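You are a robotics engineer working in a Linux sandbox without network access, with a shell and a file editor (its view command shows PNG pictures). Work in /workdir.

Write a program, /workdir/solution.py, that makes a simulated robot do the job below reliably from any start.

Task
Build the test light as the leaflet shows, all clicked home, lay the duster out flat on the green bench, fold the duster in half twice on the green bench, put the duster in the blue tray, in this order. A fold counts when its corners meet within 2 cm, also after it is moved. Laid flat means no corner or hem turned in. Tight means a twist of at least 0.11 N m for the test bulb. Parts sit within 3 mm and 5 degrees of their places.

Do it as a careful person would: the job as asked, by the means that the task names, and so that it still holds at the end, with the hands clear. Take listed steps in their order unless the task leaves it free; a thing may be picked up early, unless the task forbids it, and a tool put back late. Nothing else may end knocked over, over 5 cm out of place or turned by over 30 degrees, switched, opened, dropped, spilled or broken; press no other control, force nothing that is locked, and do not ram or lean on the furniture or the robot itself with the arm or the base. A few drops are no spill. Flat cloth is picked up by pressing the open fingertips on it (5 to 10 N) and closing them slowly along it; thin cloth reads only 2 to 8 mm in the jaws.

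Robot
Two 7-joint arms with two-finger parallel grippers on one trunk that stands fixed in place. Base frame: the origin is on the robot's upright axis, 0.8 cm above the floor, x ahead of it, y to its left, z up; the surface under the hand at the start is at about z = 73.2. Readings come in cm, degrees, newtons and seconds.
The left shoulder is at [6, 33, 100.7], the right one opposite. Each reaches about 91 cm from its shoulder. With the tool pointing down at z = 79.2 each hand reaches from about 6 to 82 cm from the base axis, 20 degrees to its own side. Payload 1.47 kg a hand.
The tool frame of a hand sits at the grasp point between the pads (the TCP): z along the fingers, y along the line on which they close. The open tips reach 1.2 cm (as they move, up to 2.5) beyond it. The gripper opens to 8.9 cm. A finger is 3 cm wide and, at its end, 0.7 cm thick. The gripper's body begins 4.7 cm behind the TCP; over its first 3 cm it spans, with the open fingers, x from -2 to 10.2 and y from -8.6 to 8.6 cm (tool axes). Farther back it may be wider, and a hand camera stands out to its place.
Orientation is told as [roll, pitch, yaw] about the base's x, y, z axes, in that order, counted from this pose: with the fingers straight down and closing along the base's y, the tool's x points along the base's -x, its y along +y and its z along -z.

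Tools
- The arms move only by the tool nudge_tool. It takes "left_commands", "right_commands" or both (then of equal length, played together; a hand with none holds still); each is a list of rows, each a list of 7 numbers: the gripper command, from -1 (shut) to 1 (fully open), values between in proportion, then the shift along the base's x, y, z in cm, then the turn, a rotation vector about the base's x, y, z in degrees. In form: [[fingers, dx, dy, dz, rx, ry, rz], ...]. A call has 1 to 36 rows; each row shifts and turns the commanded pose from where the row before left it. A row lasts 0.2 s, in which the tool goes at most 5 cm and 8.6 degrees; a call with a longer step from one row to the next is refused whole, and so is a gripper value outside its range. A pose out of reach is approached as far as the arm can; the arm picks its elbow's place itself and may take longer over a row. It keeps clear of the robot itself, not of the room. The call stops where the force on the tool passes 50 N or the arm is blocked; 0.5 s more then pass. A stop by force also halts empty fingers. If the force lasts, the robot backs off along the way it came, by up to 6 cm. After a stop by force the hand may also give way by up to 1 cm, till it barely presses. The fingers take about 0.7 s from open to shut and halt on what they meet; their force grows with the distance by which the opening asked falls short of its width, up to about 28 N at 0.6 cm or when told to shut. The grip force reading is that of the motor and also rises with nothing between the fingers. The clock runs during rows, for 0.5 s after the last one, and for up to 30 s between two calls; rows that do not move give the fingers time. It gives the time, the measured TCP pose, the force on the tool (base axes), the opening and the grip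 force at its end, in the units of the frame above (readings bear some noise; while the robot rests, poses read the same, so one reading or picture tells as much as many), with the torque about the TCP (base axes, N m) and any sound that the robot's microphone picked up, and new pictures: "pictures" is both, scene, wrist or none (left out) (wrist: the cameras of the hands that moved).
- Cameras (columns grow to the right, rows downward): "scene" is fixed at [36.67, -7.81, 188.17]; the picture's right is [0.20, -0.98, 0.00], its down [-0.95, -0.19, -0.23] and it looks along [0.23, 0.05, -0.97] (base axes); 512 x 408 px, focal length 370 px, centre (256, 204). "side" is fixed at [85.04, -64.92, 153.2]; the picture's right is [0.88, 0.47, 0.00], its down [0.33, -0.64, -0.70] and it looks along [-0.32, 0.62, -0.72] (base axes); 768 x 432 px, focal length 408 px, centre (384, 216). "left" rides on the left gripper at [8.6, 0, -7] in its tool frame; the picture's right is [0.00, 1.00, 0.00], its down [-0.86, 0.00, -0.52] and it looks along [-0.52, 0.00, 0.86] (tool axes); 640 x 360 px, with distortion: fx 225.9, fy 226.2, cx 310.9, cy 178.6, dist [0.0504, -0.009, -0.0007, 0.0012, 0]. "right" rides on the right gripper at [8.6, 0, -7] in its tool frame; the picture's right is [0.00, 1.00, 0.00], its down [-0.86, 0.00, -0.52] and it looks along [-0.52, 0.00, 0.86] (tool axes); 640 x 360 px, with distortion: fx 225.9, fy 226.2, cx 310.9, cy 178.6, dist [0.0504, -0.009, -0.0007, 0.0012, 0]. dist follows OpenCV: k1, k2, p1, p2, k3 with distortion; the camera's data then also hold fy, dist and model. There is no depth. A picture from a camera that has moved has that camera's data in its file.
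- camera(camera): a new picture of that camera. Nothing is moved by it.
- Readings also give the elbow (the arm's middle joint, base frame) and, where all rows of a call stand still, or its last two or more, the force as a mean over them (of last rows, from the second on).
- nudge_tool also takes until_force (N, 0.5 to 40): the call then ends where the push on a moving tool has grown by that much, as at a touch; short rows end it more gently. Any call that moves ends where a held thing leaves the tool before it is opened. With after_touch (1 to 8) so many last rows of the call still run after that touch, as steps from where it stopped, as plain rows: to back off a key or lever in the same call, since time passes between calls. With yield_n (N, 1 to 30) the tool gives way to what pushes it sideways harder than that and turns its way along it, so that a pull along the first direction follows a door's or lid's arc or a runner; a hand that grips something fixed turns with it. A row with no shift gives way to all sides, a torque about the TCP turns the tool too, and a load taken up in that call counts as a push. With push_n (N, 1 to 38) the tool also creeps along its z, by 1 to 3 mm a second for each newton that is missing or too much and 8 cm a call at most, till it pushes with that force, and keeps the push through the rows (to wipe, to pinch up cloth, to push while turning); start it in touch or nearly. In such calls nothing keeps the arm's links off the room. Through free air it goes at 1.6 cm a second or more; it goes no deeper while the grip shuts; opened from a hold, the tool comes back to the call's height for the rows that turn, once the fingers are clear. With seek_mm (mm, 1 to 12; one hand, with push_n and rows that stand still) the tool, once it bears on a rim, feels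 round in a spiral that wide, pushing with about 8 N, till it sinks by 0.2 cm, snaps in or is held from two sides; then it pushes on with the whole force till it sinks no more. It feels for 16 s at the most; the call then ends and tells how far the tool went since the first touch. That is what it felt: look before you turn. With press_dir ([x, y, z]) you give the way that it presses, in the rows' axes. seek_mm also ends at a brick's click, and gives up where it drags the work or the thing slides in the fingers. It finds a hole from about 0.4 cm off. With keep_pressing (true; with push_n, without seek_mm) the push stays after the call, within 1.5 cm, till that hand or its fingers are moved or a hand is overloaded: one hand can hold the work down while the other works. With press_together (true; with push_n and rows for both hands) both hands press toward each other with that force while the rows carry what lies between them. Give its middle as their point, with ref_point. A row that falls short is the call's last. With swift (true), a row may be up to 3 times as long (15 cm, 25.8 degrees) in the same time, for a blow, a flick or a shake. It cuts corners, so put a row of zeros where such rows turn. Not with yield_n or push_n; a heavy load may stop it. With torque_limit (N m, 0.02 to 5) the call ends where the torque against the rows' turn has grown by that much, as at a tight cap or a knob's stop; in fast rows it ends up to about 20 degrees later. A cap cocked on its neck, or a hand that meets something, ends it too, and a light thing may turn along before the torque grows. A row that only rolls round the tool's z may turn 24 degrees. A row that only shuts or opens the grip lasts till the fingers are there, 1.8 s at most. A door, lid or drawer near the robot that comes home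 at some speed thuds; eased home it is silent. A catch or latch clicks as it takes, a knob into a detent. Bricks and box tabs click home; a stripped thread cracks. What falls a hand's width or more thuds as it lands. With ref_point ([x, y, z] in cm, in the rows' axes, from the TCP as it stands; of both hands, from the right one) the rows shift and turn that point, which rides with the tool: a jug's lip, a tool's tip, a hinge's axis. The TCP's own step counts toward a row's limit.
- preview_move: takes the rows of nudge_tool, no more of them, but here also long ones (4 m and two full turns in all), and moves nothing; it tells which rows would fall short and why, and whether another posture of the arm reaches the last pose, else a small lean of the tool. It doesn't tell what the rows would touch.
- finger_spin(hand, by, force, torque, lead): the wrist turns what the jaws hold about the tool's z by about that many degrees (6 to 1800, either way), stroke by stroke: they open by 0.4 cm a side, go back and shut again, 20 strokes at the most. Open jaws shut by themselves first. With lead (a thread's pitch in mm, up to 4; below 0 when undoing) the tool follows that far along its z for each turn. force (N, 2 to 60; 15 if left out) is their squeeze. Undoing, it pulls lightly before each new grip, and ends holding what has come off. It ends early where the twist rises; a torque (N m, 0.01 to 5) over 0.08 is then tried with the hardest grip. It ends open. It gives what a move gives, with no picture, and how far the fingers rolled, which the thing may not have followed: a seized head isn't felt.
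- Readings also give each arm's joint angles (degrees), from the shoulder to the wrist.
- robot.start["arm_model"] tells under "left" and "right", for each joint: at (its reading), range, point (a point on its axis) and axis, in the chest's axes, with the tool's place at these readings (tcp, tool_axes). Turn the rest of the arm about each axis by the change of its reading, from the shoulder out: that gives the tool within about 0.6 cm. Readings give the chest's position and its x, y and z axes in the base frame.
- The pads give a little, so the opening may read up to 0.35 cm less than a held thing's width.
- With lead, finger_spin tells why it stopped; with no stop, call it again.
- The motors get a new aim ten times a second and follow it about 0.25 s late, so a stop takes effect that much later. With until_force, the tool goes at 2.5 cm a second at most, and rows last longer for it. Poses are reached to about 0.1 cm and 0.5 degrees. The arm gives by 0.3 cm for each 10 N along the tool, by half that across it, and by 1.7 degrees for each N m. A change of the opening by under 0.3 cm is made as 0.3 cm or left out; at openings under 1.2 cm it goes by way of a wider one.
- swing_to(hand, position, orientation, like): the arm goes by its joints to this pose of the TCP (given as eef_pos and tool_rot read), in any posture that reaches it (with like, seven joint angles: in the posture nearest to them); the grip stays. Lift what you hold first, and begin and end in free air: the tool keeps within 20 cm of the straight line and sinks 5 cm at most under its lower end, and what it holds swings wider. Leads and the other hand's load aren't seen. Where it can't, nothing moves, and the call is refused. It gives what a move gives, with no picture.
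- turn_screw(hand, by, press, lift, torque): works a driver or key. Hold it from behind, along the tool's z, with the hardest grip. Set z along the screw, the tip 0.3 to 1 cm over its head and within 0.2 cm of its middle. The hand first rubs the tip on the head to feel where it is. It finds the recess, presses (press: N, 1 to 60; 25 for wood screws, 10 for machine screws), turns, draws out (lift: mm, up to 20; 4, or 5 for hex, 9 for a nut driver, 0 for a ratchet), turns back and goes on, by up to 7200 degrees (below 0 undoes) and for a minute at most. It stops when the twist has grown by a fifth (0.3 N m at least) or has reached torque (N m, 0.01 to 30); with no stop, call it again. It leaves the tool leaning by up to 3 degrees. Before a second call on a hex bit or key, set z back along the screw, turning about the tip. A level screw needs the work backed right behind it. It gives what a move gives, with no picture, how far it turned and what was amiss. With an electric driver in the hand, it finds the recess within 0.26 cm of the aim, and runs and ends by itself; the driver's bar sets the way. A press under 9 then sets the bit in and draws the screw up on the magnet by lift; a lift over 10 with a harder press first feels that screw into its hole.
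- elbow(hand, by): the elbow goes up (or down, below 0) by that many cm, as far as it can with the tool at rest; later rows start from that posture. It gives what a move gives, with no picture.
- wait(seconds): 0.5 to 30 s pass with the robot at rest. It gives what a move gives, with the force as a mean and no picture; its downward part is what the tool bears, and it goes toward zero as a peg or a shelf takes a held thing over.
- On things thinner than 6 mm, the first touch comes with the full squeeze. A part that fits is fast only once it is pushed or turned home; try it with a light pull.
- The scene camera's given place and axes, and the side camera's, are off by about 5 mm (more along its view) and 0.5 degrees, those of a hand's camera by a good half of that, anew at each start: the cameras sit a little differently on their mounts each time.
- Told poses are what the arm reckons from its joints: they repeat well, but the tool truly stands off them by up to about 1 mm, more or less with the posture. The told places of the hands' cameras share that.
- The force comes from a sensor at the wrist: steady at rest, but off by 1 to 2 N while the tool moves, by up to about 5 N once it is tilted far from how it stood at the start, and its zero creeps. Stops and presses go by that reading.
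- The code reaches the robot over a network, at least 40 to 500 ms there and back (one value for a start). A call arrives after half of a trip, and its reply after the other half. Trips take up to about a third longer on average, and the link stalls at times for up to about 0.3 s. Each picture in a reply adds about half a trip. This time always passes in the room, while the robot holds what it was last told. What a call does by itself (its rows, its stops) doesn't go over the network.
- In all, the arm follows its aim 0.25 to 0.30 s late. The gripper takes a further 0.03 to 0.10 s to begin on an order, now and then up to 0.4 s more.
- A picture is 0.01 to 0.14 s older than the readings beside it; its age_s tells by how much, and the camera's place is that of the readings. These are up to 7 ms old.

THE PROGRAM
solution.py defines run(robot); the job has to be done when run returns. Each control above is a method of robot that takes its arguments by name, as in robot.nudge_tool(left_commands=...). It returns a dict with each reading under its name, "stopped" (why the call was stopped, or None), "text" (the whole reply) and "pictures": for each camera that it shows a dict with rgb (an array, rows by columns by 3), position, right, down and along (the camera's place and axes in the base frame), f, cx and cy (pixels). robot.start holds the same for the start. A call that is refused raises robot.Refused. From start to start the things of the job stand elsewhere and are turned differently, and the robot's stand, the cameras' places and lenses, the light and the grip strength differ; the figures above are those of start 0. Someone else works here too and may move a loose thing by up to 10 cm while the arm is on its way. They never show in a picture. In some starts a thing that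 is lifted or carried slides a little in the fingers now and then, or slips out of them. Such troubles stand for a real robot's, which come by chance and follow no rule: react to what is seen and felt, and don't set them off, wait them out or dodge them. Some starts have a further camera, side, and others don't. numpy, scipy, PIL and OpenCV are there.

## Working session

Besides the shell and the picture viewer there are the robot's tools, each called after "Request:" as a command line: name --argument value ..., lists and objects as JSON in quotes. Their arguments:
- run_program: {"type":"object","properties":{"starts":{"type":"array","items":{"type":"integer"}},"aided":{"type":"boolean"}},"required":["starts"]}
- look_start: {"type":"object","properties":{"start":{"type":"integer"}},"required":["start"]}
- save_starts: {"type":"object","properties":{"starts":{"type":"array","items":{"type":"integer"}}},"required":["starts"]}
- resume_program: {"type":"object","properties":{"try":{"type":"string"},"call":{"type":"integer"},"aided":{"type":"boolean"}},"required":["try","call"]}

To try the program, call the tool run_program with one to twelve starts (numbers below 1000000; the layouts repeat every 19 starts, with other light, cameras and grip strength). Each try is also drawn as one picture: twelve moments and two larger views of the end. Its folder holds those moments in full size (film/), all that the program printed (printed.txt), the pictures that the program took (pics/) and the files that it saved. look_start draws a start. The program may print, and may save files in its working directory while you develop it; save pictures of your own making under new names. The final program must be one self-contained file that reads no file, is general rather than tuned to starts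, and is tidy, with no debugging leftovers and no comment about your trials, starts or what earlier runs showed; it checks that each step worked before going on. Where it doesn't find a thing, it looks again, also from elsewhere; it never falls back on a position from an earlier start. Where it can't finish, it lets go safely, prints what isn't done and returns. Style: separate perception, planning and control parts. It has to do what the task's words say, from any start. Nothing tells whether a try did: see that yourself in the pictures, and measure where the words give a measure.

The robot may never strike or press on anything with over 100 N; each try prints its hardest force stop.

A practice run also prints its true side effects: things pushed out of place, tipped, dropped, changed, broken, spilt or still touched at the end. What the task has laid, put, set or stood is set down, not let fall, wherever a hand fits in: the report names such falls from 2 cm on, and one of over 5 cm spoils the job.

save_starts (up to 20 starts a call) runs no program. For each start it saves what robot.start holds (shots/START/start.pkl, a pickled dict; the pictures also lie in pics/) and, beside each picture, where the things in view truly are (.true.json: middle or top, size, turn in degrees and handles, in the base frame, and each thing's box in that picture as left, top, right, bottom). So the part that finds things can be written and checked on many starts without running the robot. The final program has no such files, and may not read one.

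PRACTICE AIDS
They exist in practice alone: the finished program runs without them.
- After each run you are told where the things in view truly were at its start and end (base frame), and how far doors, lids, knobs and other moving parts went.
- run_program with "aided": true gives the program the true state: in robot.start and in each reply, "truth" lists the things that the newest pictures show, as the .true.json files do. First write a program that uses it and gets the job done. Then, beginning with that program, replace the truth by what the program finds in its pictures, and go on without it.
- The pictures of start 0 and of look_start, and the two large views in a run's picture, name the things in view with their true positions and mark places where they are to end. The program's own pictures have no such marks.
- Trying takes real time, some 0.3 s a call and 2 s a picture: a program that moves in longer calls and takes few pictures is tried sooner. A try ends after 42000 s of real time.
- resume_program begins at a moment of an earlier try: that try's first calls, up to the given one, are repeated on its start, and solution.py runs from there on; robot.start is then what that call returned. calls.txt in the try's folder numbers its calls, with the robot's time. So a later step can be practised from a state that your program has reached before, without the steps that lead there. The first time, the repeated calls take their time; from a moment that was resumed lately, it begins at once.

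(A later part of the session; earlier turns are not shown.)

```bash
cd /workdir && cat src/80_duster.py
```

```text
class Folder:
    """Lays the duster out flat, folds it twice and puts it in the tray. It looks at the duster before each step."""

    TUGS = np.array([(1, 1), (-1, -1), (1, -1), (-1, 1)])

    def __init__(self, cell):
        self.cell, self.scene, self.hand = cell, cell.scene, cell.use(cell.left)
        self.folds, self.tugs = [], 0
        self.survey()
        self.place = self.last_seen = folding_place(self.scene, cell.hands)

    def survey(self):
        """Looks over the bench between the board and the wall."""
        views, wall = [], self.scene.high[1]
        for x, y in ((0, 8), (14, 27), (-10, 30), (-3, wall - 15), (8, wall - 20), (-12, wall - 20)):
            try:
                views.append(self.cell.look(self.hand, slab(24, 24, 0, 1) + (x, y, 0), 34))
                if len(views) > 3:
                    return self.scene.update_tray(views)
            except Mishap as mishap:
                print(f"Looking for the tray: {mishap}.")
        raise Failure("the blue tray is nowhere to be seen")

    def finish(self):
        for _ in self.cell.rounds(45):
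            try:
                duster = self.look()
                if not is_folded(duster, self.folds):
                    self.folds = []
                    self.spread(duster)
                elif not self.folds:
                    self.fold_first(duster)
                elif len(self.folds) == 1:
                    self.fold_second(duster)
                elif not self.is_in_tray(duster.points):
                    self.stow(duster)
                else:
                    return
            except Mishap as mishap:
                print(f"The duster: {mishap}; looking again.")
                for hand in self.cell.hands:
                    hand.let_go()
        raise Failure("the duster won't take its shape")

    def is_in_tray(self, places):
        return np.abs(apply(inverse(self.scene.tray), at_height(places, 0))).max() < TRAY_SIDE / 2

    def level(self):
        """The height of the duster's outline."""
        return 0.15 + 0.2 * len(self.folds) + TRAY_FLOOR * self.is_in_tray(self.last_seen)

    def look(self):
        """The duster's whole outline, from above the place where it should be or else from wherever it is found."""
        hand, side = self.cell.use(self.hand), (34, 30, 19)[len(self.folds)]
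        elsewhere = iter([self.place, self.scene.tray[:2, 3], (10, 10), (-10, 10), (15, 40)])
        area, views = slab(side, side, 0, 0) + at_height(self.last_seen, 0), []
        for _ in range(9):
            views.append(self.cell.look(hand, area, 5 + side))
            duster = Outline.find(views, "yellow", self.level(), (self.scene.low[0] - 4, -10), (30, self.scene.high[1]))
            if not duster:
                area = slab(side, side, 0, 0) + at_height(next(elsewhere, self.place), 0)
            elif len(duster.hidden):
                area = at_height(duster.hidden[::8, None] + 2 * self.TUGS, 0).reshape(-1, 3)
            else:
                self.last_seen = duster.middle
                return duster
        raise Failure("the duster is nowhere to be seen")

    def check_unmoved(self, hand, duster):
        hand.rest()
        if not duster.is_seen_in(hand.view(), "yellow", self.level()):
            raise Mishap("it has moved")

    def spread(self, duster):
        """Drags the next corner out; what trails behind it is drawn flat."""
        way = self.TUGS[self.tugs % 4]
        self.tugs += 1
        self.tug(duster, way, self.place + way * (16.5, 13.5))

    def tug(self, duster, way, goal):
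        hand, space = self.hand, self.scene.space()
        above, start, end, clear = plan_tug(space, hand, duster, way, np.maximum(goal, self.scene.low + 1.7))
        hand.travel(space, above, TUG_OPENING)
        hand.move(start, step=2.5)
        count = int(length((end - start)[:3, 3]) / 2) + 1
        steps = [np.zeros(3)] * 3 + [(end - start)[:3, 3] / count] * count
        Team(hand).play([[hand.row(np.eye(4), pose_of(step))] for step in steps], push=4)
        hand.move(raised(hand.pose, 2), clear, step=3)
        self.last_seen = self.place

    def fold_first(self, duster):
        """Folds the flat duster with both hands, or drags it toward its place if they can't do that where it is."""
        lay = plan_first_fold(self.scene, self.scene.space(), self.cell.hands, duster.corners())
        if not lay:
            goals = self.place + self.TUGS * DUSTER_SIDE / 2
            lags = [goal @ way - (duster.points @ way).max() for goal, way in zip(goals, self.TUGS)]
            return self.tug(duster, self.TUGS[np.argmax(lags)], goals[np.argmax(lags)])
        team = self.pinch(duster, lay, 6, (0.1, 1.2))
        self.draw_along(team, lay.stations[1:7])
        first, last = (lay.stations[[0, -1]] @ [0, 0, tip_reach(0), 1])[..., :2]
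        held = duster.corners()[int(lay.along[0] < 0)] + last - first - lay.width / 2 * lay.along
        hem = self.find_hem(team, held, lay.along)
        *over, down = pose_of(at_height(hem - held, 0)) @ lay.stations[7:]
        team.move(*over, down, step=2)
        self.folds, self.last_seen = [lay.along], hem.mean(0) + lay.along * DUSTER_SIDE / 4
        team.fingers(0, 0, *np.linspace(1.3, lay.width + 0.6, 5), slide=at_height(-lay.along / 2, 0), push=F1[0])
        team.move(raised(np.array([hand.pose for hand in team.hands]), 4), step=1.5)

    def find_hem(self, team, expected, along):
        """The corners of the half that lies on the bench."""
        self.hand.rest()
        outline = Outline.find([hand.view() for hand in team.hands], "yellow", 0.15, expected.min(0) - 12, expected.max(0) + 12)
        corners = [outline and outline.corner_near(place, unit(place - expected.mean(0)) - along) for place in expected]
        if any(corner is None for corner in corners):
            raise Mishap("it doesn't lie as it should")
        return np.array(corners)

    def fold_second(self, duster):
        lay = plan_second_fold(self.scene, self.hand, duster, self.folds)
        if not lay:
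            raise Failure("there is no room for the second fold")
        team = self.pinch(duster, lay, F2[2], (0.1, 0.62))
        team.move(*lay.stations[1:-1], step=2.2)
        self.folds.append(lay.along)
        self.last_seen = lay.stations[-2, 0, :2, 3] - 6 * lay.along
        team.fingers(1.3, 1.7, 2.1, 2.5, 3, slide=at_height(0.6 * lay.along, 0.35))
        team.move(lay.stations[-1], opening=3)

    def draw_along(self, team, stations):
        """Lifts the duster and lays it down. It is swung along briskly as it lands, so that its lower end trails."""
        team.move(*stations[:3], step=2.5)
        team.move(*stations[3:5], step=4.99)
        team.move(*stations[5:], step=1.8)

    def stow(self, duster):
        lay = plan_stow(self.scene, self.hand, duster, self.folds)
        if not lay:
            raise Failure("the tray is out of reach")
        team = self.pinch(duster, lay, ST[2], (0.4, 0.8))
        team.move(*lay.stations[1:], step=2.2)
        self.last_seen = self.scene.tray[:2, 3]
        team.fingers(0, 0, *np.linspace(1.3, lay.width, 6), push=6)
        team.move([raised(self.hand.pose, 6)], opening=lay.width, step=2)

    def pinch(self, duster, lay, push, thickness):
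        """Pinches up a pleat with each hand. Its thickness tells whether all layers are cleanly in the fingers."""
        space = self.scene.space()
        for hand, pose in zip(lay.hands, lay.stations[0]):
            self.cell.parked = [other for other in self.cell.parked if other is not hand]
            hand.travel(space, raised(pose, 5), lay.width)
        self.check_unmoved(self.hand, duster)
        waiting = dict(zip(lay.hands, lay.stations[0]))
        for offset in (0, 0.55, -0.55, 0.3, -0.3):
            team = Team(*waiting)
            team.move([shifted(pose, offset * pose[:3, 1]) for pose in waiting.values()], step=2.5)
            team.fingers(lay.width, lay.width, *np.linspace(lay.width, 1.2, 7), 0, push=push)
            waiting = {hand: pose for hand, pose in waiting.items() if not thickness[0] < hand.opening < thickness[1]}
            if not waiting:
                return Team(*lay.hands)
            team = Team(*waiting)
            team.fingers(*np.linspace(1.3, lay.width, 6), push=push)
            team.move([raised(pose, 2.5) for pose in waiting.values()], opening=lay.width)
        raise Mishap("it can't be pinched")
```

```bash
cd /workdir && cat src/60_hand.py src/30_cloth.py
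```

```text
# ======================================================================================
# Control
# ======================================================================================


class Link:
    """The connection to the robot; it keeps the newest readings and the sounds of catches."""

    def __init__(self, robot):
        self.robot, self.reading, self.sounds = robot, robot.start, []

    def call(self, name, **arguments):
        try:
            reply = getattr(self.robot, name)(**arguments)
        except self.robot.Refused as refusal:
            raise Refusal(f"{name} was refused: {refusal}") from None
        if "left_eef_pos" in reply:
            self.reading = reply
        heard = " ".join(line for line in reply["text"].splitlines() if line.startswith("heard"))
        self.sounds += re.findall("snap|pop", heard.replace("click", "snap"))
        return reply


class Team:
    """One hand, or both in step. Stations and rows are lists with an entry for each hand."""

    def __init__(self, *hands):
        self.hands, self.link = hands, hands[0].link

    def play(self, rows, push=0, **options):
        """Plays the rows, pressing down with that push, and tells why they were stopped, if they were."""
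        if push:
            options.update(push_n=push, press_dir=[0, 0, -1])
        for first in range(0, len(rows), 36):
            commands = {f"{hand.side}_commands": list(own) for hand, own in zip(self.hands, zip(*rows[first:first + 36]))}
            stop = self.link.call("nudge_tool", **commands, **options)["stopped"]
            for hand in self.hands if stop or push else ():
                hand.commanded = None
            if stop:
                return stop
        return ""

    def move(self, *stations, opening=None, step=4.5, **options):
        """Sets the opening, then moves straight through the stations. An unasked stop is a mishap.

        The move goes on if a held thing seems to be lost, since that is also felt when the fingertips leave a surface.
        """
        for _ in range(4):
            path = [[hand.aim for hand in self.hands]] * (1 + any(opening not in (None, hand.asked) for hand in self.hands))
            for station in stations:
                legs = list(zip(self.hands, path[-1], station))
                count = max(len(hand.way(start, end, step)) for hand, start, end in legs)
                path += zip(*(hand.way(start, end, step, count) for hand, start, end in legs))
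            for hand, end in zip(self.hands, path[-1]):
                hand.commanded = hand.frame @ end
            stop = self.play([[hand.row(start, end, opening) for hand, start, end in zip(self.hands, *pair)]
                              for pair in zip(path, path[1:])], **options)
            if "left the tool" not in stop:
                break
            misses = length(np.array(path)[..., :3, 3] - [hand.pose[:3, 3] for hand in self.hands]).sum(1)
            stations = path[np.argmin(misses[:-1]) + 1:]
        if stop and not ("until_force" in options and "asked" in stop):
            raise Mishap(stop)
        return stop

    def fingers(self, *openings, slide=(0, 0, 0), **options):
        """Drives the fingers through the openings, a row each. The hands slide by so much for each cm that they open."""
        for hand in self.hands if any(slide) else ():
            hand.commanded = None
        shifts = np.outer(np.diff([self.hands[0].asked, *openings]), slide)
        return self.play([[hand.row(np.eye(4), pose_of(shift), opening) for hand in self.hands]
                          for opening, shift in zip(openings, shifts)], **options)


class Hand:
    """Moves one hand and takes pictures with its camera, all in the work frame."""

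    def __init__(self, link, side):
        self.link, self.side = link, side
        self.arm = Arm(link.robot.start, side)
        self.frame = np.eye(4)
        self.asked = FULL_OPENING
        self.told_mount = inverse(self.pose) @ View.told_pose(link.robot.start["pictures"][side])
        self.mount = self.told_mount
        self.commanded, self.is_calibrated = None, False
        self.force_zero = self.torque_zero = np.zeros(3)

    def read(self, name):
        return np.array(self.link.reading[f"{self.side}_{name}"])

    @property
    def pose(self):
        rotation = Rotation.from_euler("xyz", self.read("tool_rot"), degrees=True).as_matrix() @ TOOL_DOWN
        return inverse(self.frame) @ pose_of(self.read("eef_pos"), rotation)

    @property
    def aim(self):
        """The pose that the next row starts from."""
        if self.commanded is not None and length(self.commanded[:3, 3] - self.read("eef_pos")) < 0.25:
            return inverse(self.frame) @ self.commanded
        return self.pose

    @property
    def opening(self):
        return float(self.read("gripper_width"))

    @property
    def shoulder(self):
        return apply(inverse(self.frame), self.arm.shoulder)

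    def outward(self, point):
        return bearing(np.asarray(point)[..., :2] - self.shoulder[:2])

    def way(self, start, end, step, least=1):
        """Poses from start to end, turning the wrist the way round that keeps it off its stops."""
        ends = []
        for pose in (start, end):
            (azimuth, lean), middle = azimuth_and_lean(pose), self.outward(pose[:3, 3])
            ends.append(np.r_[pose[:3, 3], middle + wrap(azimuth - middle), lean])
        change = ends[1] - ends[0]
        count = int(np.ceil(max(least, length(change[:3]) / step, (abs(change[3]) + length(change[4:])) / 8.4)))
        return [pose_of(s[:3], attitude(s[3], s[4:])) for s in np.linspace(*ends, count + 1)[1:]]

    def row(self, start, end, opening=None):
        """One row of a move, in the robot's axes."""
        if opening is not None:
            self.asked = opening
        shift = self.frame[:3, :3] @ (end[:3, 3] - start[:3, 3])
        twist = self.frame[:3, :3] @ turn_vector(end[:3, :3] @ start[:3, :3].T)
        return [float(v) for v in (np.clip(2 * self.asked / FULL_OPENING - 1, -1, 1), *shift, *twist)]

    def move(self, *stations, **options):
        return Team(self).move(*([station] for station in stations), **options)

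    def fingers(self, *openings, **options):
        return Team(self).fingers(*openings, **options)

    def nudge(self, shift=(0, 0, 0), twist=(0, 0, 0), count=1, **options):
        """Shifts and turns the commanded pose by so much in all, in `count` rows."""
        step = pose_of(np.divide(shift, count), turn(np.divide(twist, count)))
        if self.commanded is not None:
            before = inverse(self.frame) @ self.commanded
            self.commanded = self.frame @ pose_of(before[:3, 3] + shift, turn(twist) @ before[:3, :3])
        return Team(self).play([[self.row(np.eye(4), step)]] * count, **options)

    def swing(self, pose, posture):
        """Goes to the pose by the joints."""
        target, self.commanded = self.frame @ pose, None
        angles = Rotation.from_matrix(target[:3, :3] @ TOOL_DOWN).as_euler("xyz", degrees=True)
        reply = self.link.call("swing_to", hand=self.side, position=target[:3, 3].tolist(),
                               orientation=angles.tolist(), like=posture.tolist())
        if reply["stopped"]:
            raise Mishap(reply["stopped"])
        self.commanded = target

    def travel(self, space, goal, opening=None, load=None):
        """Goes to the goal by a way that is clear of the obstacles, and arrives with that opening."""
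        try:
            self.follow(space, space.route(self, goal, opening or self.opening, load, direct=True), load)
        except Refusal:
            self.follow(space, space.route(self, goal, opening or self.opening, load, direct=False), load)
        if not np.allclose(self.aim, goal) or opening not in (None, self.asked):
            self.move(goal, opening=opening, step=2.5)

    def follow(self, space, stops, load):
        """Goes up to the first stop and swings on to the others, or goes there straight if the swing is refused."""
        if not np.allclose(stops[0][0], self.aim):
            self.move(stops[0][0], step=3)
        for pose, posture in stops[1:]:
            try:
                self.swing(pose, posture)
            except Refusal:
                straight = self.arm.follow(self.read("joint angles"), self.frame @ np.array(self.way(self.aim, pose, 2)))
                if not space.passable(self, straight, self.opening, 1.2, load):
                    raise
                self.move(pose)
                if length((self.pose - pose)[:3, 3]) > 1:
                    raise

    def rest(self):
        """Lets the arm settle in free air, and takes the force felt there as zero."""
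        self.link.call("wait", seconds=0.5)
        self.force_zero, self.torque_zero = self.read("wrist_force"), self.read("ft_torque")

    @property
    def force(self):
        return (self.read("wrist_force") - self.force_zero) @ self.frame[:3, :3]

    @property
    def twist(self):
        """The torque that resists a clockwise turn."""
        return (self.read("ft_torque") - self.torque_zero)[2]

    def touch(self, pose, beyond, doubt=np.inf, force=3.0, step=0.2):
        """Goes down slowly to the pose and a little beyond, and tells how far above the pose something was touched.

        The force reading wavers in motion, so a touch more than `doubt` above the pose counts only if it repeats.
        """
        before = np.inf
        while True:
            self.move(raised(pose, -beyond), step=step, until_force=force)
            height = self.pose[2, 3] - pose[2, 3]
            if height < doubt or height > before - 0.1:
                return height
            before = height

    def bear(self, force, until=lambda: False):
        """Pushes straight down with that force, in steps that allow for the arm's give."""
        for _ in range(12):
            felt = self.force
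            if until() or abs(force - felt[2]) < 2 and length(felt[:2]) < 2.5:
                return
            arm = self.pose[:3, 3] - self.shoulder
            give = (length(arm[:2]) * UP - arm[2] * unit(arm * [1, 1, 0])) * length(arm[:2]) / ARM_STIFFNESS
            change = np.clip(force - felt[2], -18, 9 if felt[2] < 16 else 4)
            self.nudge(at_height(felt / 30, 0) - give * change, count=3)

    def let_go(self):
        """Sets down whatever the hand may hold, opens it a little and lifts it clear."""
        if self.asked == 0 and self.opening > 0.12:
            self.rest()
            self.touch(raised(self.pose, -self.pose[2, 3]), 0, doubt=0, step=0.5)
            self.fingers(*[self.opening + 1.3] * 2)
        if self.pose[2, 3] < 13:
            self.move(raised(self.pose, 3), step=1)

    def camera_model(self):
        """The hand's camera in the tool frame, with the fingers open."""
        return View(self.link.robot.start["pictures"][self.side], self.mount, np.eye(4), FULL_OPENING)

    def view(self):
        picture = self.link.call("camera", camera=self.side)["pictures"][self.side]
        tool = inverse(self.frame) @ View.told_pose(picture) @ inverse(self.told_mount)
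        return View(picture, tool @ self.mount, tool, self.opening)


class Outline:
    """The outline of the duster or the tray, seen from above."""

    CELL = 0.125

    def __init__(self, places, patch, seen):
        contour = max(cv2.findContours(patch.astype(np.uint8), cv2.RETR_EXTERNAL, cv2.CHAIN_APPROX_NONE)[0], key=len)[:, 0]
        disc = (length(grid((-2.5, -2.5), (2.5, 2.5), self.CELL)) <= 2.5).astype(np.float32)
        edge = contour[:, 1], contour[:, 0]
        self.points, self.middle, self.area = places[edge], places[patch].mean(0), patch.sum() * self.CELL ** 2
        self.hidden = self.points[~ndimage.binary_erosion(seen, iterations=4, border_value=1)[edge]]
        sums = cv2.filter2D(at_height(places, 1) * patch[..., None], -1, disc / disc.sum())[edge]
        self.sharpness = 1 - 2 * sums[:, 2]
        self.inward = unit(sums[:, :2] / sums[:, 2:] - self.points)
        self.yaw = cv2.minAreaRect(self.points.astype(np.float32))[2]

    @classmethod
    def find(cls, views, colour, height, low, high):
        """The largest patch of that colour within the rectangle, or None."""
        places = grid(low, high, cls.CELL)
        points = at_height(places, height)
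        own = sum(view.sample(view.colours[colour], points) for view in views)
        seen = sum(view.sample(view.unhidden, points) for view in views)
        patches, count = ndimage.label(ndimage.binary_opening(own > 0.5 * seen))
        sizes = np.bincount(patches.ravel())[1:] * cls.CELL ** 2
        if not count or sizes.max() < 40:
            return None
        return cls(places, ndimage.binary_fill_holes(patches == np.argmax(sizes) + 1), seen > 0.5)

    def axes(self, direction=(1, 0)):
        """The direction of the sides that is nearest to the given one, and the one to the left of it."""
        yaw = self.yaw + 90 * np.round((bearing(direction) - self.yaw) / 90)
        return heading(np.array([yaw, yaw + 90]))

    def corners(self, direction=(1, 0)):
        """The corners as seen along that direction, indexed [behind or ahead, left or right]."""
        diagonals = np.array([[(-1, 1), (-1, -1)], [(1, 1), (1, -1)]]) @ self.axes(direction)
        return self.points[np.argmax(diagonals @ self.points.T, -1)]

    def corner_near(self, place, direction):
        """The corner within 9 cm of the place that points in that direction, or None."""
        near = self.points[length(self.points - place) < 9]
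        return near[np.argmax(near @ direction)] if len(near) else None

    def spans(self, direction=(1, 0)):
        """Where the outline begins and ends along that direction, from its middle, in six lanes from left to right."""
        along, across = self.axes(direction) @ (self.points - self.middle).T
        lanes = np.linspace(across.max() - 2.2, across.min() + 2.2, 6)
        return np.array([np.percentile(along[np.abs(across - lane) < 0.5], (25, 75)) for lane in lanes])

    def is_seen_in(self, view, colour, height):
        """Whether the view shows the outline where it was."""
        inside, outside = (at_height(self.points + self.inward * depth, height) for depth in (0.7, -0.9))
        wrong = view.sample(view.colours["green"], inside) + view.sample(view.colours[colour], outside)
        return wrong.sum() < 0.25 * view.sample(view.unhidden, inside).sum() + 1


def is_flat(duster):
    """Whether the duster has its full size everywhere and four sharp corners."""
    if duster.area < 0.945 * DUSTER_SIDE ** 2:
        return False
    widths = np.diff([duster.spans(axis) for axis in duster.axes()])
    sharpness = [duster.sharpness[length(duster.points - corner) < 0.6].max() for corner in duster.corners().reshape(4, 2)]
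    return widths.min() > 0.955 * DUSTER_SIDE and min(sharpness) > 0.33


def is_folded(duster, folds):
    """Whether the duster has the shape that the folds give it; each is the direction in which its crease lies."""
    if not folds:
        return is_flat(duster)
    sizes = np.array([DUSTER_SIDE / 2, DUSTER_SIDE / len(folds)])
    if abs(duster.area / sizes.prod() - 1) > 0.2:
        return False
    excess = np.diff([duster.spans(axis) for axis in duster.axes(folds[0])])[..., 0] - sizes[:, None]
    return excess.min() > -2 and excess.max() < 2
```

```bash
cd /workdir && cat src/70_cell.py src/90_run.py; for f in hooks trace x1 y v w1; do echo "--- $f"; cat dev/$f.py; done
```

```text
class Workcell:
    """Both hands at the bench, with what they have seen of it. One hand works while the other is parked."""

    def __init__(self, link):
        self.link = link
        self.left, self.right = self.hands = Hand(link, "left"), Hand(link, "right")
        self.scene, self.parked = None, []

    def other(self, hand):
        return self.right if hand is self.left else self.left

    def rounds(self, count):
        """Counts the rounds of a step, as long as there is time for the job."""
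        for number in range(count):
            if self.link.reading["clock"] > TIME_LIMIT:
                raise Failure("the job takes too long")
            yield number

    def find_bench(self):
        """Finds the board roughly, which sets the work frame, and parks both hands."""
        for shift in ((0, 0, 0), (-6, 0, 4), (14, 0, 0)):
            for hand in self.hands if any(shift) else ():
                hand.move(shifted(hand.aim, shift))
            picture = self.link.call("camera", camera="scene")["pictures"]["scene"]
            views = [hand.view() for hand in self.hands] + [View(picture, View.told_pose(picture))]
            frame, share = find_board(views, (15, -65), (100, 65), USUAL_BENCH_HEIGHT + np.arange(-3, 4), range(-45, 46, 3), 0.5)
            if share > 0.45:
                break
        else:
            raise Failure("the test light's board is nowhere to be seen")
        for hand, view in zip(self.hands, views):
            hand.frame, view.tool = frame, inverse(frame) @ view.tool
        for view in views:
            view.pose = inverse(frame) @ view.pose
        self.scene = Scene(views)
        for hand in (self.right, self.left):
            self.park(hand)

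    def park(self, hand):
        if hand not in self.parked:
            space = self.scene.space()
            hand.travel(space, space.parking(hand))
            self.parked.append(hand)

    def use(self, hand):
        """Gets the other hand out of the way and this one ready."""
        self.park(self.other(hand))
        self.parked = [self.other(hand)]
        for attempt in range(3):
            if not hand.is_calibrated:
                try:
                    self.calibrate(hand, attempt)
                except Mishap as mishap:
                    print(f"Finding the board with the {hand.side} hand: {mishap}")
        if not hand.is_calibrated:
            raise Failure("the board can't be measured")
        return hand

    def look(self, hand, points, distance, direction=UP, roll=None):
        """A view of the points through the hand's camera."""
        space = self.scene.space()
        hand.travel(space, space.viewpoint(hand, points, distance, direction, roll), FULL_OPENING)
        hand.rest()
        return hand.view()

    def calibrate(self, hand, attempt):
        """Measures the board's place for this hand, and its camera's mount, from two far and five near views."""
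        top, outward = BOARD[1::2], hand.outward((0, 0)) + 50 * attempt
        views = [self.look(hand, top * [2, 1.5, 1], 29, roll=-40 + 30 * attempt)]
        board, share = find_board(views, (-22, -28), (22, 28), [0], range(-8, 9), 0.25)
        if share < 0.35:
            raise Mishap("the board isn't where it seemed to be")
        hand.frame, views[0].tool = hand.frame @ board, inverse(board) @ views[0].tool
        for distance, roll, side, slant in ((28, 40, 180, 0.35), (17, 110, 90, 0.5), (17, 55, 180, 0.5), (17, 0, 0, 0),
                                            (17, -55, -90, 0.5), (17, -110, 180, 0.5)):
            views.append(self.look(hand, top, distance, at_height(heading(outward + side) * slant, 1), roll))
        board, hand.mount = calibrate(views, hand.told_mount)
        hand.frame, hand.is_calibrated = hand.frame @ board, True
        if not self.other(hand).is_calibrated:
            self.other(hand).frame = hand.frame

    def survey(self, hand, wide=False):
        """Looks the bench over for the loose parts and the clutter."""
        xs, ys = ((-13, 3, 18), (-26, -4, 18, 38)) if wide else ((-11, 12), (-9, 15))
        patches = [slab(20, 30, 0, 1) + (x, y, 0) for row, x in enumerate(xs) for y in ys[::1 - 2 * (row % 2)]]
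        views = []
        for patch in patches:
            try:
                views.append(self.look(hand, patch, 27))
            except Mishap as mishap:
                print(f"Looking the bench over: {mishap}")
        if not views:
            raise Mishap("the bench can't be looked over")
        self.scene.update(views, (-30, ys[0] - 17), (xs[-1] + 12, ys[-1] + 17))


def do_job(cell, to_do):
    """Works through the job and strikes each finished step off the list."""
    cell.find_bench()
    cell.use(cell.left)
    builder = Builder(cell)
    for part in KIT:
        builder.fit(part)
        to_do.pop(0)
    Folder(cell).finish()
    to_do.pop(0)


def run(robot):
    cell = Workcell(Link(robot))
    to_do = [f"fit the {part.name}" for part in KIT] + ["lay the duster flat, fold it twice and put it in the tray"]
    try:
        do_job(cell, to_do)
    except (Failure, Mishap) as trouble:
        print(f"Stopped because {trouble}. Not done: {'; '.join(to_do)}.")
    for hand in cell.hands if cell.scene else ():
        try:
            hand.let_go()
            cell.park(hand)
        except Mishap as mishap:
            print(f"The {hand.side} hand isn't parked: {mishap}.")
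--- hooks

# ---------------- dev hooks ----------------
import os,time,json,glob,pickle
np.set_printoptions(precision=2,suppress=True,linewidth=190)
_T0=time.time(); _LOG=open('log.txt','w') if 'runs' in os.getcwd() else None
def log(*a): print('%4.0f'%(time.time()-_T0),*a,file=_LOG,flush=True)
def start_id(): return int(os.getcwd().split('start')[-1].split('_')[0])
def shot_truth(i):
    T={}
    for f in glob.glob(f'/workdir/shots/{i}/pics/*.true.json'):
        for t in json.load(open(f))['things']:
            if t['name']=='blue tray' and 'top' not in t: continue
            T[t['name']]=t
    return T
def true_frame(T):
    b=T['green bench']; return pose_of(b['top'],turn(UP*(b['yaw']+90)))@pose_of([-12.5,18.5,0])
TRUTH={}; _N=[0]; LIMIT=[1500]
_call=Link.call
def _logged(self,name,**kw):
    _N[0]+=1
    if _N[0]==1: LIMIT.append(time.time())
    if time.time()-LIMIT[1]>LIMIT[0]: raise TimeoutError('watchdog')
    try: r=_call(self,name,**kw)
    except Mishap as e: log('   #',_N[0],e); raise
    for t in r.get('truth') or []:
        if t['name']=='blue tray' and 'top' not in t: continue
        TRUTH[t['name']]=t
    if r.get('stopped') and 'asked' not in r['stopped'] and 'seek_mm' not in kw: log('   #',_N[0],name,'STOPPED',r['stopped'])
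    return r
Link.call=_logged
_V=[0]
def keep(v,tag,**extra):
    os.makedirs('v',exist_ok=True)
    d=dict(png=cv2.imencode('.png',v.rgb[...,::-1])[1],f=v.focal[0],fy=v.focal[1],cx=v.centre[0],cy=v.centre[1],dist=v.distortion,pose=v.pose,tool=v.tool,opening=v.opening,truth=dict(TRUTH),call=_N[0],**extra)
    pickle.dump(d,open('v/%03d_%s.pkl'%(_V[0],tag),'wb')); _V[0]+=1
def loadv(f):
    d=pickle.load(open(f,'rb')); d['rgb']=cv2.imdecode(d['png'],1)[...,::-1]; v=View(d,d['pose'],d['tool'],d['opening']); v.d=d; return v
def extra(r): return ' | '.join(l.split('; the commanded')[0] for l in r['text'].split('\n') if not l.startswith(('left_','right_','chest','clock','right joints','left joints','stops so far')))
def fix_start(robot):
    """resume support"""
    d=pickle.load(open(f'/workdir/shots/{start_id()%19}/start.pkl','rb'))
    if 'arm_model' not in robot.start or robot.start.get('clock',1)>0:
        r=robot.wait(seconds=1); r['arm_model']=d['arm_model']
        r['pictures']={c:robot.camera(camera=c)['pictures'][c] for c in('left','right','scene')}
        robot.start=r
def rig(robot):
    fix_start(robot)
    L=Link(robot); T=shot_truth(start_id()); F=true_frame(T); TRUTH.update(T)
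    l,r=Hand(L,'left'),Hand(L,'right'); l.frame=r.frame=F
    for h in (l,r): h.asked=0 if h.read('grasp_force')>8 else h.opening
    for t in robot.start.get('truth') or []:
        if t['name']!='blue tray': TRUTH[t['name']]=t
    return L,l,r,F
def tipp(p,R,w): return pose_of(np.array(p,float)-R[:,2]*tip_reach(w),R)
def heard(r): return ' '.join(l for l in r['text'].split('\n') if l.startswith('heard'))
TN={HOLDER:'bulb holder',RING:'skirt ring',BULB:'test bulb',SWITCH:'switch module',FUSE:'fuse bridge',PROBE:'probe terminal',NEON:'pilot neon'}
--- trace
import traceback
def after(cls,name,fn):
    f=getattr(cls,name)
    def g(self,*a,**k):
        x=f(self,*a,**k)
        try: fn(self,x,*a,**k)
        except Exception as e: log('traceerr',name,repr(e))
        return x
    setattr(cls,name,g)
def tr(p,h):
    t=TRUTH.get(TN[p])
    return '' if t is None else 'true %s t%d'%(apply(inverse(h.frame),t['centre']),t['tilt'])
def ps(p,P): return '%s t%.0f y%.0f'%(p.middle(P),tilt_of(P),bearing(-P[:3,2]) if abs(P[2,2])<.9 else bearing(P[:3,0]))
TAG=['init']
_print=print
def print(*a,**k):
    _print(*a,**k)
    if 'file' not in k: log('PRINT #%d'%_N[0],*a)
after(Hand,'view',lambda h,v:keep(v,TAG[0],frame=h.frame,side=h.side))
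after(Link,'call',lambda L,r,*a,**k:heard(r) and log('   #%d'%_N[0],heard(r)))
after(Workcell,'calibrate',lambda c,x,h,a:log('cal #%d'%_N[0],h.side,(inverse(true_frame(shot_truth(start_id()%19)))@h.frame)[:3,3],(inverse(h.told_mount)@h.mount)[:3,3]))
after(Workcell,'survey',lambda c,x,h,w=False:log('survey #%d v%d'%(_N[0],_V[0]),w,[(p.name[-4:],*p.middle(P)[:2].round().astype(int).tolist()) for p,P in c.scene.poses.items() if p not in c.scene.fitted]))
after(Builder,'inspect',lambda b,x,p:log('inspect #%d v%d'%(_N[0],_V[0]),p.name[-6:],x,ps(p,b.scene.poses[p]),tr(p,b.hand)))
after(TransferPlanner,'step',lambda s,t,h:log(' plan',s.hand.side,t and '%.0f>%.0f w%.1f o%.1f grip%s to %s'%(180-tilt_of(t.start@t.grip),180-tilt_of(t.goal@t.grip),t.width,t.opening,t.grip[:3,3],t.goal[:2,3].round(1))))
after(Builder,'take',lambda b,x,p,t:log(' took #%d'%_N[0],b.hand.opening))
_sd=Builder.set_down
def sd(b,p,place,seat):
    TAG[0]='held'; b.hand.view(); TAG[0]=p.name[-4:]; log(' over #%d v%d'%(_N[0],_V[0]),(b.hand.pose-place)[:3,3],tr(p,b.hand)); n=_N[0]; x=_sd(b,p,place,seat); log(' set',x,_N[0]-n,(b.hand.pose-place)[:3,3],b.hand.force); return x
Builder.set_down=sd
after(Builder,'latch_holder',lambda b,x,r:log(' latch #%d'%_N[0],x))
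after(Builder,'press_home',lambda b,x,p:log(' pressed #%d'%_N[0],np.array(ZS[-3:])-ZS[-4]))
ZS=[]
after(Hand,'touch',lambda h,x,p,*a,**k:ZS.extend([p[2,3],h.pose[2,3]]))
after(Hand,'bear',lambda h,x,*a,**k:ZS.append(h.pose[2,3]))
TW=[]
after(Hand,'nudge',lambda h,x,*a,**k:TW.append(h.twist) if 'twist' in k else 'torque_limit' in k and log(' stroke #%d'%_N[0],x[:30]))
after(Builder,'wring',lambda b,x,*a:(log(' wring #%d'%_N[0],x,np.array(TW[-12:])),TW.clear()))
after(Hand,'bear',lambda h,x,f,*a,**k:f>100 and log('  bear #%d'%_N[0],f,h.force,h.pose[:3,3]))
def save_state(c,name,folder=None):
    pickle.dump(dict(hands=[(h.frame,h.mount,h.told_mount,h.is_calibrated,h.asked) for h in c.hands],parked=[h.side for h in c.parked],low=c.scene.low,high=c.scene.high,clutter=c.scene.clutter,poses={KIT.index(p):P for p,P in c.scene.poses.items()},fitted=[KIT.index(p) for p in c.scene.fitted],sounds=c.link.sounds,tray=c.scene.tray,folder=folder,call=_N[0]),open(name+'.state','wb')); folder or log('STATE',name,'#%d'%_N[0],'t%.0f'%c.link.reading['clock'])
def load_state(robot,path):
    fix_start(robot); c=Workcell(Link(robot)); d=pickle.load(open(path,'rb'))
    for h,x in zip(c.hands,d['hands']): h.frame,h.mount,h.told_mount,h.is_calibrated,h.asked=x
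    c.parked=[h for h in c.hands if h.side in d['parked']]; S=c.scene=Scene.__new__(Scene); S.low,S.high,S.clutter=d['low'],d['high'],d['clutter']; S.poses={KIT[i]:P for i,P in d['poses'].items()}; S.fitted=[KIT[i] for i in d['fitted']]; c.link.sounds+=d['sounds']; S.tray=d.get('tray'); c.folder=d.get('folder'); return c
after(Builder,'fit',lambda b,x,p:save_state(b.cell,p.name.split()[-1]))

def corners(F): return apply(inverse(F),TRUTH['duster']['own_corners'])
def gaps(F):
    C=corners(F); return np.sort([length(a-b) for a,b in itertools.combinations(C,2)])
_TOP=[0]; LAST=[None]
after(Hand,'view',lambda h,v:LAST.__setitem__(0,v))
def looked(f,d):
    v=LAST[0]; n=len(f.folds); half=(24,18,12)[n]; c=f.place if n==0 else d.middle; k=128/half; F=f.hand.frame
    im=v.sample(v.rgb,at_height(grid(c-half,c+half-1/k,1/k),f.level()))[::-1,::-1,::-1].copy(); C=corners(F)
    for i,p in enumerate(C): cv2.circle(im,(int((c[1]+half-p[1])*k),int((c[0]+half-p[0])*k)),2,[(0,0,255),(255,0,0),(0,0,0),(255,255,255)][i],1)
    G=gaps(F); tag='%d #%d f%d %.2f'%(start_id(),_N[0],n,[TRUTH['duster']['lies_open'],G[1],G[-1]][n]); cv2.putText(im,tag,(3,250),0,.5,(255,255,255),1); cv2.imwrite('top%02d.png'%_TOP[0],im); _TOP[0]+=1
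    more=''
    if n: A=d.axes(f.folds[0]); more='%s %s %s'%(np.diff(d.spans(A[0]))[[0,-1],0].round(1),np.diff(d.spans(A[1]))[[0,-1],0].round(1),(A@(C[getattr(f,'order',range(4)) if n>1 else range(4),:2]-d.middle).T).round(1).tolist())
    log('look',tag,'v%d'%_V[0],int(is_folded(d,f.folds)),'a%.2f'%(d.area/DUSTER_SIDE**2*2**n),d.middle.round(1),more)
    save_state(f.cell,'c%d'%_N[0],{k:v for k,v in f.__dict__.items() if k not in('cell','scene','hand','lay')})
after(Folder,'look',looked)
after(Folder,'__init__',lambda f,x,c:log('folder #%d'%_N[0],f.place,f.scene.tray[:2,3],f.scene.low,f.scene.high))

ORDER=[np.arange(4)]; TOPS=[None]; CUR=[None]
def rel(f,tag):
    lay=f.lay; c=np.mean([apply(h.pose,[0,0,2.45]) for h in lay.hands],0); C=corners(f.hand.frame)[ORDER[0]]; a=unit(f.hand.pose[:2,1])*f.sgn if len(lay.hands)==1 else lay.along
    log(' ',tag,'#%d'%_N[0],'al',*((C-c)[:,:2]@a).round(1),'ac',*((C-c)[:,:2]@[-a[1],a[0]]).round(1),'z',*C[:,2].round(1))
_p=Folder.pinch
def pinch(f,d,lay,*a):
    f.lay=lay; CUR[0]=f; f.sgn=np.sign(lay.stations[-1,0,:2,1]@lay.along); C=corners(f.hand.frame)[:,:2]
    log(' lay',lay.along.round(1),[(int(azimuth_and_lean(p)[0]),int(180.5-tilt_of(p))) for p in lay.stations[0]],'c%.1f'%lay.cost)
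    if not f.folds: ORDER[0]=np.arange(4); f.tops=np.argsort(C@lay.along)[:2]
    elif len(f.folds)==1 and hasattr(f,'tops'):
        lead=(C-C.mean(0))@lay.along>0; top=np.isin(range(4),f.tops); f.order=np.argsort(np.where(lead,1-top,2+top)); log(' order',f.order)
    if f.folds: ORDER[0]=getattr(f,'order',np.arange(4))
    t=_p(f,d,lay,*a); return t
Folder.pinch=pinch
_f=Team.fingers
def fingers(t,*a,**k):
    f=CUR[0]; shut=f and 'push' in k and a[-1]==0 and len(a)>5
    if shut and f.folds: rel(f,'before')
    elif f and t.hands[0].asked==0 and a[-1]>0 and a[0]==0 or f and len(a)==5 and a[0]==1.3 and 'push' not in k: rel(f,'down')
    x=_f(t,*a,**k)
    if shut: rel(f,'pinch%s'%[h.opening for h in t.hands])
    return x
Team.fingers=fingers
def hemlog(f,x,t,e,a):
    C=corners(f.hand.frame)[:,:2]; rel(f,'laid'); log('  hem off',(x-e).round(1).tolist(),'err',[(p-C[np.argmin(length(C-p))]).round(1).tolist() for p in x])
after(Folder,'find_hem',hemlog)
after(Link,'call',lambda L,r,n,**k:n=='nudge_tool' and 'short' in r['text'] and log('   #%d'%_N[0],'SHORT',extra(r)[:300]))
--- x1
LIMIT[0]=1300
def shot(f,tag,z=8):
    L=f.cell.link; F=f.hand.frame; c=np.mean([h.pose[:3,3] for h in f.lay.hands],0)-[0,0,z]; ims=[]
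    for cam in ('side','left'):
        try: p=L.robot.camera(camera=cam)['pictures'][cam]; _N[0]+=1
        except L.robot.Refused: _N[0]+=1; ims.append(np.zeros((200,200,3),np.uint8)); continue
        v=View(p,inverse(F)@View.told_pose(p)); n=140 if cam=='side' else 330
        ims.append(cv2.resize(cv2.getRectSubPix(v.rgb[...,::-1].copy(),(n,n),tuple(v.project(c)) if cam=='side' else (311,170)),(200,200),interpolation=cv2.INTER_AREA))
    cv2.imwrite('shot%03d_%s.png'%(_N[0],tag),np.hstack(ims))
class Done(Exception): pass
STOP=9
_l=Folder.look
def look(f):
    d=_l(f); G=gaps(f.hand.frame)
    if len(f.folds)>=STOP or f.folds and not is_folded(d,f.folds): raise Done
    return d
Folder.look=look
RESUME=None
def vary(k): pass
def run(robot):
    try:
        vary(start_id())
        if robot.start['clock']>1:
            c=load_state(robot,'/workdir/runs/'+RESUME[start_id()]+'.state'); f=Folder.__new__(Folder); f.cell,f.scene,f.hand=c,c.scene,c.left; f.__dict__.update(c.folder)
            f.finish()
        else: c=Workcell(Link(robot)); c.find_bench(); c.use(c.right); Folder(c).finish()
    except Done: pass
    except Exception as e: log('EXC',traceback.format_exc()[-600:])
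--- y
def begin(robot,state):
    c=load_state(robot,'/workdir/runs/'+state+'.state'); f=Folder.__new__(Folder); f.cell,f.scene,f.hand=c,c.scene,c.left; f.__dict__.update(c.folder); CUR[0]=None; return f
def setlay(f,lay):
    f.lay=lay; f.sgn=np.sign(lay.stations[-1,0,:2,1]@lay.along); C=corners(f.hand.frame)[:,:2]
    if len(f.folds)==1:
        lead=(C-C.mean(0))@lay.along>0; top=np.isin(range(4),f.tops); ORDER[0]=f.order=np.argsort(np.where(lead,1-top,2+top))
def run(robot):
    try: exp(robot)
    except Done: pass
    except Exception as e: log('EXC',traceback.format_exc()[-600:])
--- v
def exp(robot):
    f=begin(robot,'074_start10/c126'); h=f.hand; d=f.look(); F2[:2]=1.2,0.3
    lay=plan_second_fold(f.scene,h,d,f.folds); setlay(f,lay); P=lay.stations[0,0]
    h.travel(f.scene.space(),raised(P,5),6.5); h.rest()
    def r(t): rel(f,'%s w%.2f F%.0f z%.2f'%(t,h.opening,h.force[2],h.pose[2,3]-tip_reach(h.opening)))
    for push,seq in ((8,[(6.5,6.5),(6.5,5.6,4.7,3.8,3,2.2),(2.2,2.2,2.2),(2.2,1.7,1.2),(0,)]),(16,[(6.5,6.5),(6.5,5.6,4.7,3.8,3,2.2),(2.2,2.2,2.2),(2.2,1.7,1.2),(0,)]),(8,[(6.5,6.5),(6.5,*np.linspace(6.5,1.2,7),0)])):
        h.move(P,step=2.5)
        for s in seq: h.fingers(*s,push=push); r('p%d'%push)
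        h.fingers(*np.linspace(1.3,7.3,7),push=push); r('un'); h.move(raised(P,2.5)); h.move(raised(P,2.6),opening=6.5)
--- w1
RESUME=None; LIMIT[0]=2700
_run=run
def run(robot):
    try:
        if not RESUME: return _run(robot)
        c=load_state(robot,'/workdir/runs/'+RESUME+'.state')
        if c.folder: f=Folder.__new__(Folder); f.cell,f.scene,f.hand=c,c.scene,c.left; f.__dict__.update(c.folder)
        else:
            b=Builder(c)
            for p in KIT:
                if p not in c.scene.fitted: b.fit(p)
            f=Folder(c)
        f.finish()
    except Exception as e: log('EXC',traceback.format_exc()[-600:])
```

```bash
cd /workdir && grep -h "look\|order" runs/074_start10/log.txt | tail -8 | cut -c1-220; ls runs/074_start10/v | tail -12; cat dev/pv.py; cat src/20_view.py | sed -n 1,118p
```

```text
 114 look 10 #74 f0 0.50 v22 0 a0.49 [ 3.5 32.6] 
 134 look 10 #83 f0 0.92 v23 0 a0.93 [-8.6 27. ] 
 193 look 10 #92 f0 0.92 v24 0 a0.93 [ 0.8 23.6] 
 209 look 10 #101 f0 0.97 v25 1 a0.98 [-5.8 28.5] 
 350 look 10 #126 f1 0.36 v29 1 a0.99 [-7.  28.3] [13.3 13.3] [27.2 27.5] [[-6.8, -6.4, -6.7, -6.8], [13.5, -13.8, -13.9, 13.5]]
 351  order [1 2 3 0]
 416 look 10 #139 f2 1.81 v31 1 a1.03 [-2.9 35.5] [13.7 13.5] [14.6 13.3] [[-6.5, -5.9, -6.7, -6.6], [5.8, 7.5, 5.9, 6.0]]
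 618 look 10 #156 f2 1.89 v33 0 a0.82 [-1.9 54.7] [12.3  8.9] [14.1  9.7] [[-5.8, -5.5, -5.5, -5.5], [5.0, 6.9, 5.4, 5.5]]
021_init.pkl
022_init.pkl
023_init.pkl
024_init.pkl
025_init.pkl
026_init.pkl
027_init.pkl
028_init.pkl
029_init.pkl
030_init.pkl
031_init.pkl
032_init.pkl
import sys,glob; sys.path.insert(0,'dev'); from lib import *; from mont import mont
TN={HOLDER:'bulb holder',RING:'skirt ring',BULB:'test bulb',SWITCH:'switch module',FUSE:'fuse bridge',PROBE:'probe terminal',NEON:'pilot neon'}
def calibrated(s):
    V=[loadv(f) for f in sorted(glob.glob(f'runs/059_start{s}/v/*.pkl'))]
    B,m=calibrate(V[:7],V[0].d['mount'])
    for v in V[7:]: v.tool=inverse(B)@v.tool; v.pose=v.tool@m
    return V,V[0].d['frame']@B
def true_pose(p,T,F):
    t=T[TN[p]]; return p.resting(apply(inverse(F),t['centre']),t['yaw']-bearing(F[:3,0])+(90 if p is FUSE else 0),t['tilt'])
def outline(v,pieces,n=None,size=200,im=None):
    c=np.concatenate(pieces); w=v.window(c,8); n=max(w[2:]); w=(w[0]-(n-w[2])//2,w[1]-(n-w[3])//2,n,n)
    im=cv2.resize(cut_out(v.rgb[...,::-1].copy() if im is None else im,w),(size,size),interpolation=cv2.INTER_CUBIC)
    m=cv2.resize(v.silhouette(pieces,w),(size,size),interpolation=cv2.INTER_LINEAR)>.5
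    cv2.drawContours(im,cv2.findContours(m.astype(np.uint8),cv2.RETR_LIST,cv2.CHAIN_APPROX_NONE)[0],-1,(0,255,255),1); return im
IDX={HOLDER:[7],RING:[8],BULB:[9],SWITCH:[10],FUSE:[11,12,13],PROBE:[14,15,16],NEON:[17,18,19]}
PAL=dict(green=(0,110,0),blue=(255,0,0),red=(0,0,255),yellow=(0,255,255),wood=(0,120,255),brown=(200,0,200),black=(255,255,0),pale=(255,255,255))
def labels(v):
    im=np.zeros(v.rgb.shape); n=np.zeros(v.rgb.shape[:2])
    for k,m in v.colours.items(): im+=m[...,None]*PAL[k]; n+=m
    return (im/np.maximum(n,1)[...,None]).astype(np.uint8)
# ======================================================================================
# Perception
# ======================================================================================


class View:
    """One picture with the camera that took it, placed in the work frame."""

    def __init__(self, picture, pose, tool=None, opening=None):
        self.rgb = np.ascontiguousarray(picture["rgb"])
        self.focal = np.array([picture["f"], picture.get("fy", picture["f"])])
        self.centre = np.array([picture["cx"], picture["cy"]])
        self.distortion = np.array(picture.get("dist", np.zeros(5)), float)
        self.pose, self.tool, self.opening = pose, tool, opening

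    @staticmethod
    def told_pose(picture):
        axes = np.column_stack([picture["right"], picture["down"], picture["along"]])
        return pose_of(picture["position"], turn(turn_vector(axes)))

    @property
    def eye(self):
        return self.pose[:3, 3]

    def project(self, points):
        local = (np.asarray(points, float) - self.eye) @ self.pose[:3, :3]
        x, y = np.moveaxis(local[..., :2] / np.maximum(local[..., 2:], 0.2), -1, 0)
        k1, k2, p1, p2, k3 = self.distortion
        r = np.minimum(x * x + y * y, 4)
        gain = 1 + r * (k1 + r * (k2 + r * k3)) + 2 * np.clip(p1 * y + p2 * x, -0.1, 0.1)
        return np.stack([x * gain + p2 * r, y * gain + p1 * r], -1) * self.focal + self.centre

    def rays(self, pixels):
        flat = ((np.asarray(pixels, float) - self.centre) / self.focal).reshape(-1, 1, 2)
        ideal = cv2.undistortPoints(flat, np.eye(3), self.distortion).reshape(np.shape(pixels))
        return unit(at_height(ideal, 1)) @ self.pose[:3, :3].T

    def on_level(self, pixels, z):
        """Where the pixels' rays meet the level plane at height z."""
        rays = self.rays(pixels)
        return self.eye + rays * (z - self.eye[2]) / np.minimum(rays[..., 2:], -1e-3)

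    @cached_property
    def unhidden(self):
        """1 where the picture shows the room, 0 where the hand's own fingers are in the way."""
        mask = np.ones(self.rgb.shape[:2], np.uint8)
        if self.tool is not None:
            for corners, side in itertools.product(gripper_boxes(self.opening)[:5], (1, -1)):
                pixels = self.project(apply(self.tool, box(*corners) * [1, side, 1]))
                cv2.fillConvexPoly(mask, cv2.convexHull(np.clip(pixels, -4000, 4000).astype(np.int32)), 0)
        return cv2.erode(mask, np.ones((9, 9), np.uint8), borderValue=0).astype(np.float32)

    @cached_property
    def colours(self):
        """A mask for each colour name. Colours are judged against the bench's green, which evens out the light."""
        red, green, blue = np.moveaxis(np.log(cv2.GaussianBlur(self.rgb.astype(np.float32), (0, 0), 0.7) + 6), -1, 0)
        shades = np.stack([red - green, blue - green, green])
        bench = np.all(np.abs(shades[:2] + 0.24) < 0.22, 0) & (shades[0] + shades[1] < -0.25) & (green > 3.6)
        usual = np.median(shades[:, bench], 1) if bench.sum() > 2000 else np.array([-0.17, -0.21, 4.75])
        warmth, blueness, light = shades - usual[:, None, None]
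        masks = {"green": (warmth < 0.115 + 0.12 * np.minimum(light + 0.7, 0)) & (np.abs(blueness + 0.08) < 0.32),
                 "blue": (blueness - warmth > 0.45) & (light > -1.8),
                 "red": (warmth > 0.8) & (warmth + light > -0.6) & (blueness > -0.4),
                 "yellow": (blueness < -0.4) & (warmth + 0.3 * blueness < 0.33)}
        rest = ~np.any(list(masks.values()), 0)
        masks["wood"] = rest & (warmth > 0.42) & (blueness < -0.1) & (light > -1.0)
        masks["brown"] = rest & ~masks["wood"] & ((warmth > 0.25) & (light < 0.1) | (light < -1.7))
        masks["black"] = rest & (warmth < 0.28) & (light < np.minimum(6 * (blueness - 0.13), 0).clip(-0.8))
        masks["pale"] = rest & (warmth < 0.34) & (np.abs(blueness) < 0.25) & (light > -0.85)
        masks["pale"] = masks["pale"] * np.where(masks["black"], 0.4, 1)
        mirroring = (warmth < 0.36) & (light < surroundings(light) - 0.8)
        masks["black"] = fill_marks(masks["black"] | mirroring, masks["yellow"])
        return {name: (mask * self.unhidden).astype(np.float32) for name, mask in masks.items()}

    def sample(self, image, points, outside=0.0):
        """Values of an image of this view at the given points."""
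        pixels = self.project(points).astype(np.float32)
        table = pixels.reshape(-1, pixels.shape[-2], 2)
        values = cv2.remap(image, table, None, cv2.INTER_LINEAR, borderValue=(outside,) * 4)
        return values.reshape(pixels.shape[:-1] + image.shape[2:])

    def window(self, points, margin):
        """Left, top, width and height of the part of the picture round the points."""
        pixels = np.clip(self.project(points), -margin, np.array(self.rgb.shape[1::-1]) + margin)
        return tuple(int(v) for v in (*(pixels.min(0) - margin), *(np.ptp(pixels, axis=0) + 2 * margin)))

    def silhouette(self, pieces, window):
        """How much of each pixel of the window the convex pieces cover."""
        canvas = np.zeros((4 * window[3], 4 * window[2]), np.uint8)
        pixels = np.clip((self.project(np.concatenate(pieces)) - window[:2]) * 4 + 1.5, -1e4, 1e4)
        for corners in np.split(np.round(16 * pixels).astype(np.int32), np.cumsum([len(p) for p in pieces])[:-1]):
            cv2.fillConvexPoly(canvas, cv2.convexHull(corners), 255, shift=4)
        return cv2.resize(canvas, window[2:], interpolation=cv2.INTER_AREA) / np.float32(255)

    def outside(self, pieces, margin=2):
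        """1 in all pixels that are clear of the convex pieces by the margin."""
        if not len(pieces):
            return np.ones_like(self.unhidden)
        covered = self.silhouette(pieces, (0, 0, *self.unhidden.shape[::-1]))
        return cv2.erode(1 - covered, np.ones((2 * margin + 1,) * 2))


def surroundings(light):
    """The usual brightness round each pixel."""
    small = cv2.resize(np.clip(50 * (light + 3), 0, 255).astype(np.uint8), None, fx=0.25, fy=0.25, interpolation=cv2.INTER_AREA)
    return cv2.resize(cv2.medianBlur(small, 31), light.shape[::-1]) / 50 - 3


def fill_marks(mask, marks):
    """The mask with those of its holes filled that hold a mark."""
    holes, _ = ndimage.label(ndimage.binary_fill_holes(ndimage.binary_closing(mask, iterations=2)) & ~mask)
    return mask | (holes > 0) & np.isin(holes, holes[marks])


def cut_out(image, window):
    return cv2.warpAffine(image, np.float32([[1, 0, -window[0]], [0, 1, -window[1]]]), window[2:])
```

```bash
cd /workdir && cat > /tmp/a.py <<'E'
import sys; sys.path.insert(0,'dev')
from pv import *
import re
ims=[]
for k in (14,17,26,33):
    L=open(f'runs/074_start{k}/log.txt').read()
    for n in (1,2):
        m=re.search(r'look \d+ #(\d+) f%d ([\d.]+) v(\d+).*?\[ *([-\d.]+) +([-\d.]+) *\]'%n,L)
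        v=loadv(glob.glob(f'runs/074_start{k}/v/{int(m[3])-1:03d}*')[0]); c=np.array([float(m[4]),float(m[5])])
        half=(16,10)[n-1]; kk=150/half
        im=v.sample(v.rgb,at_height(grid(c-half,c+half-1/kk,1/kk),.4))[::-1,::-1,::-1].copy()
        cv2.putText(im,f'{k} f{n} {m[2]}',(3,290),0,.5,(255,255,255),1); ims.append(cv2.resize(im,(300,300)))
cv2.imwrite('m.png',np.vstack([np.hstack(ims[0::2]),np.hstack(ims[1::2])]))
E
python /tmp/a.py
```

```text
(no output)
```

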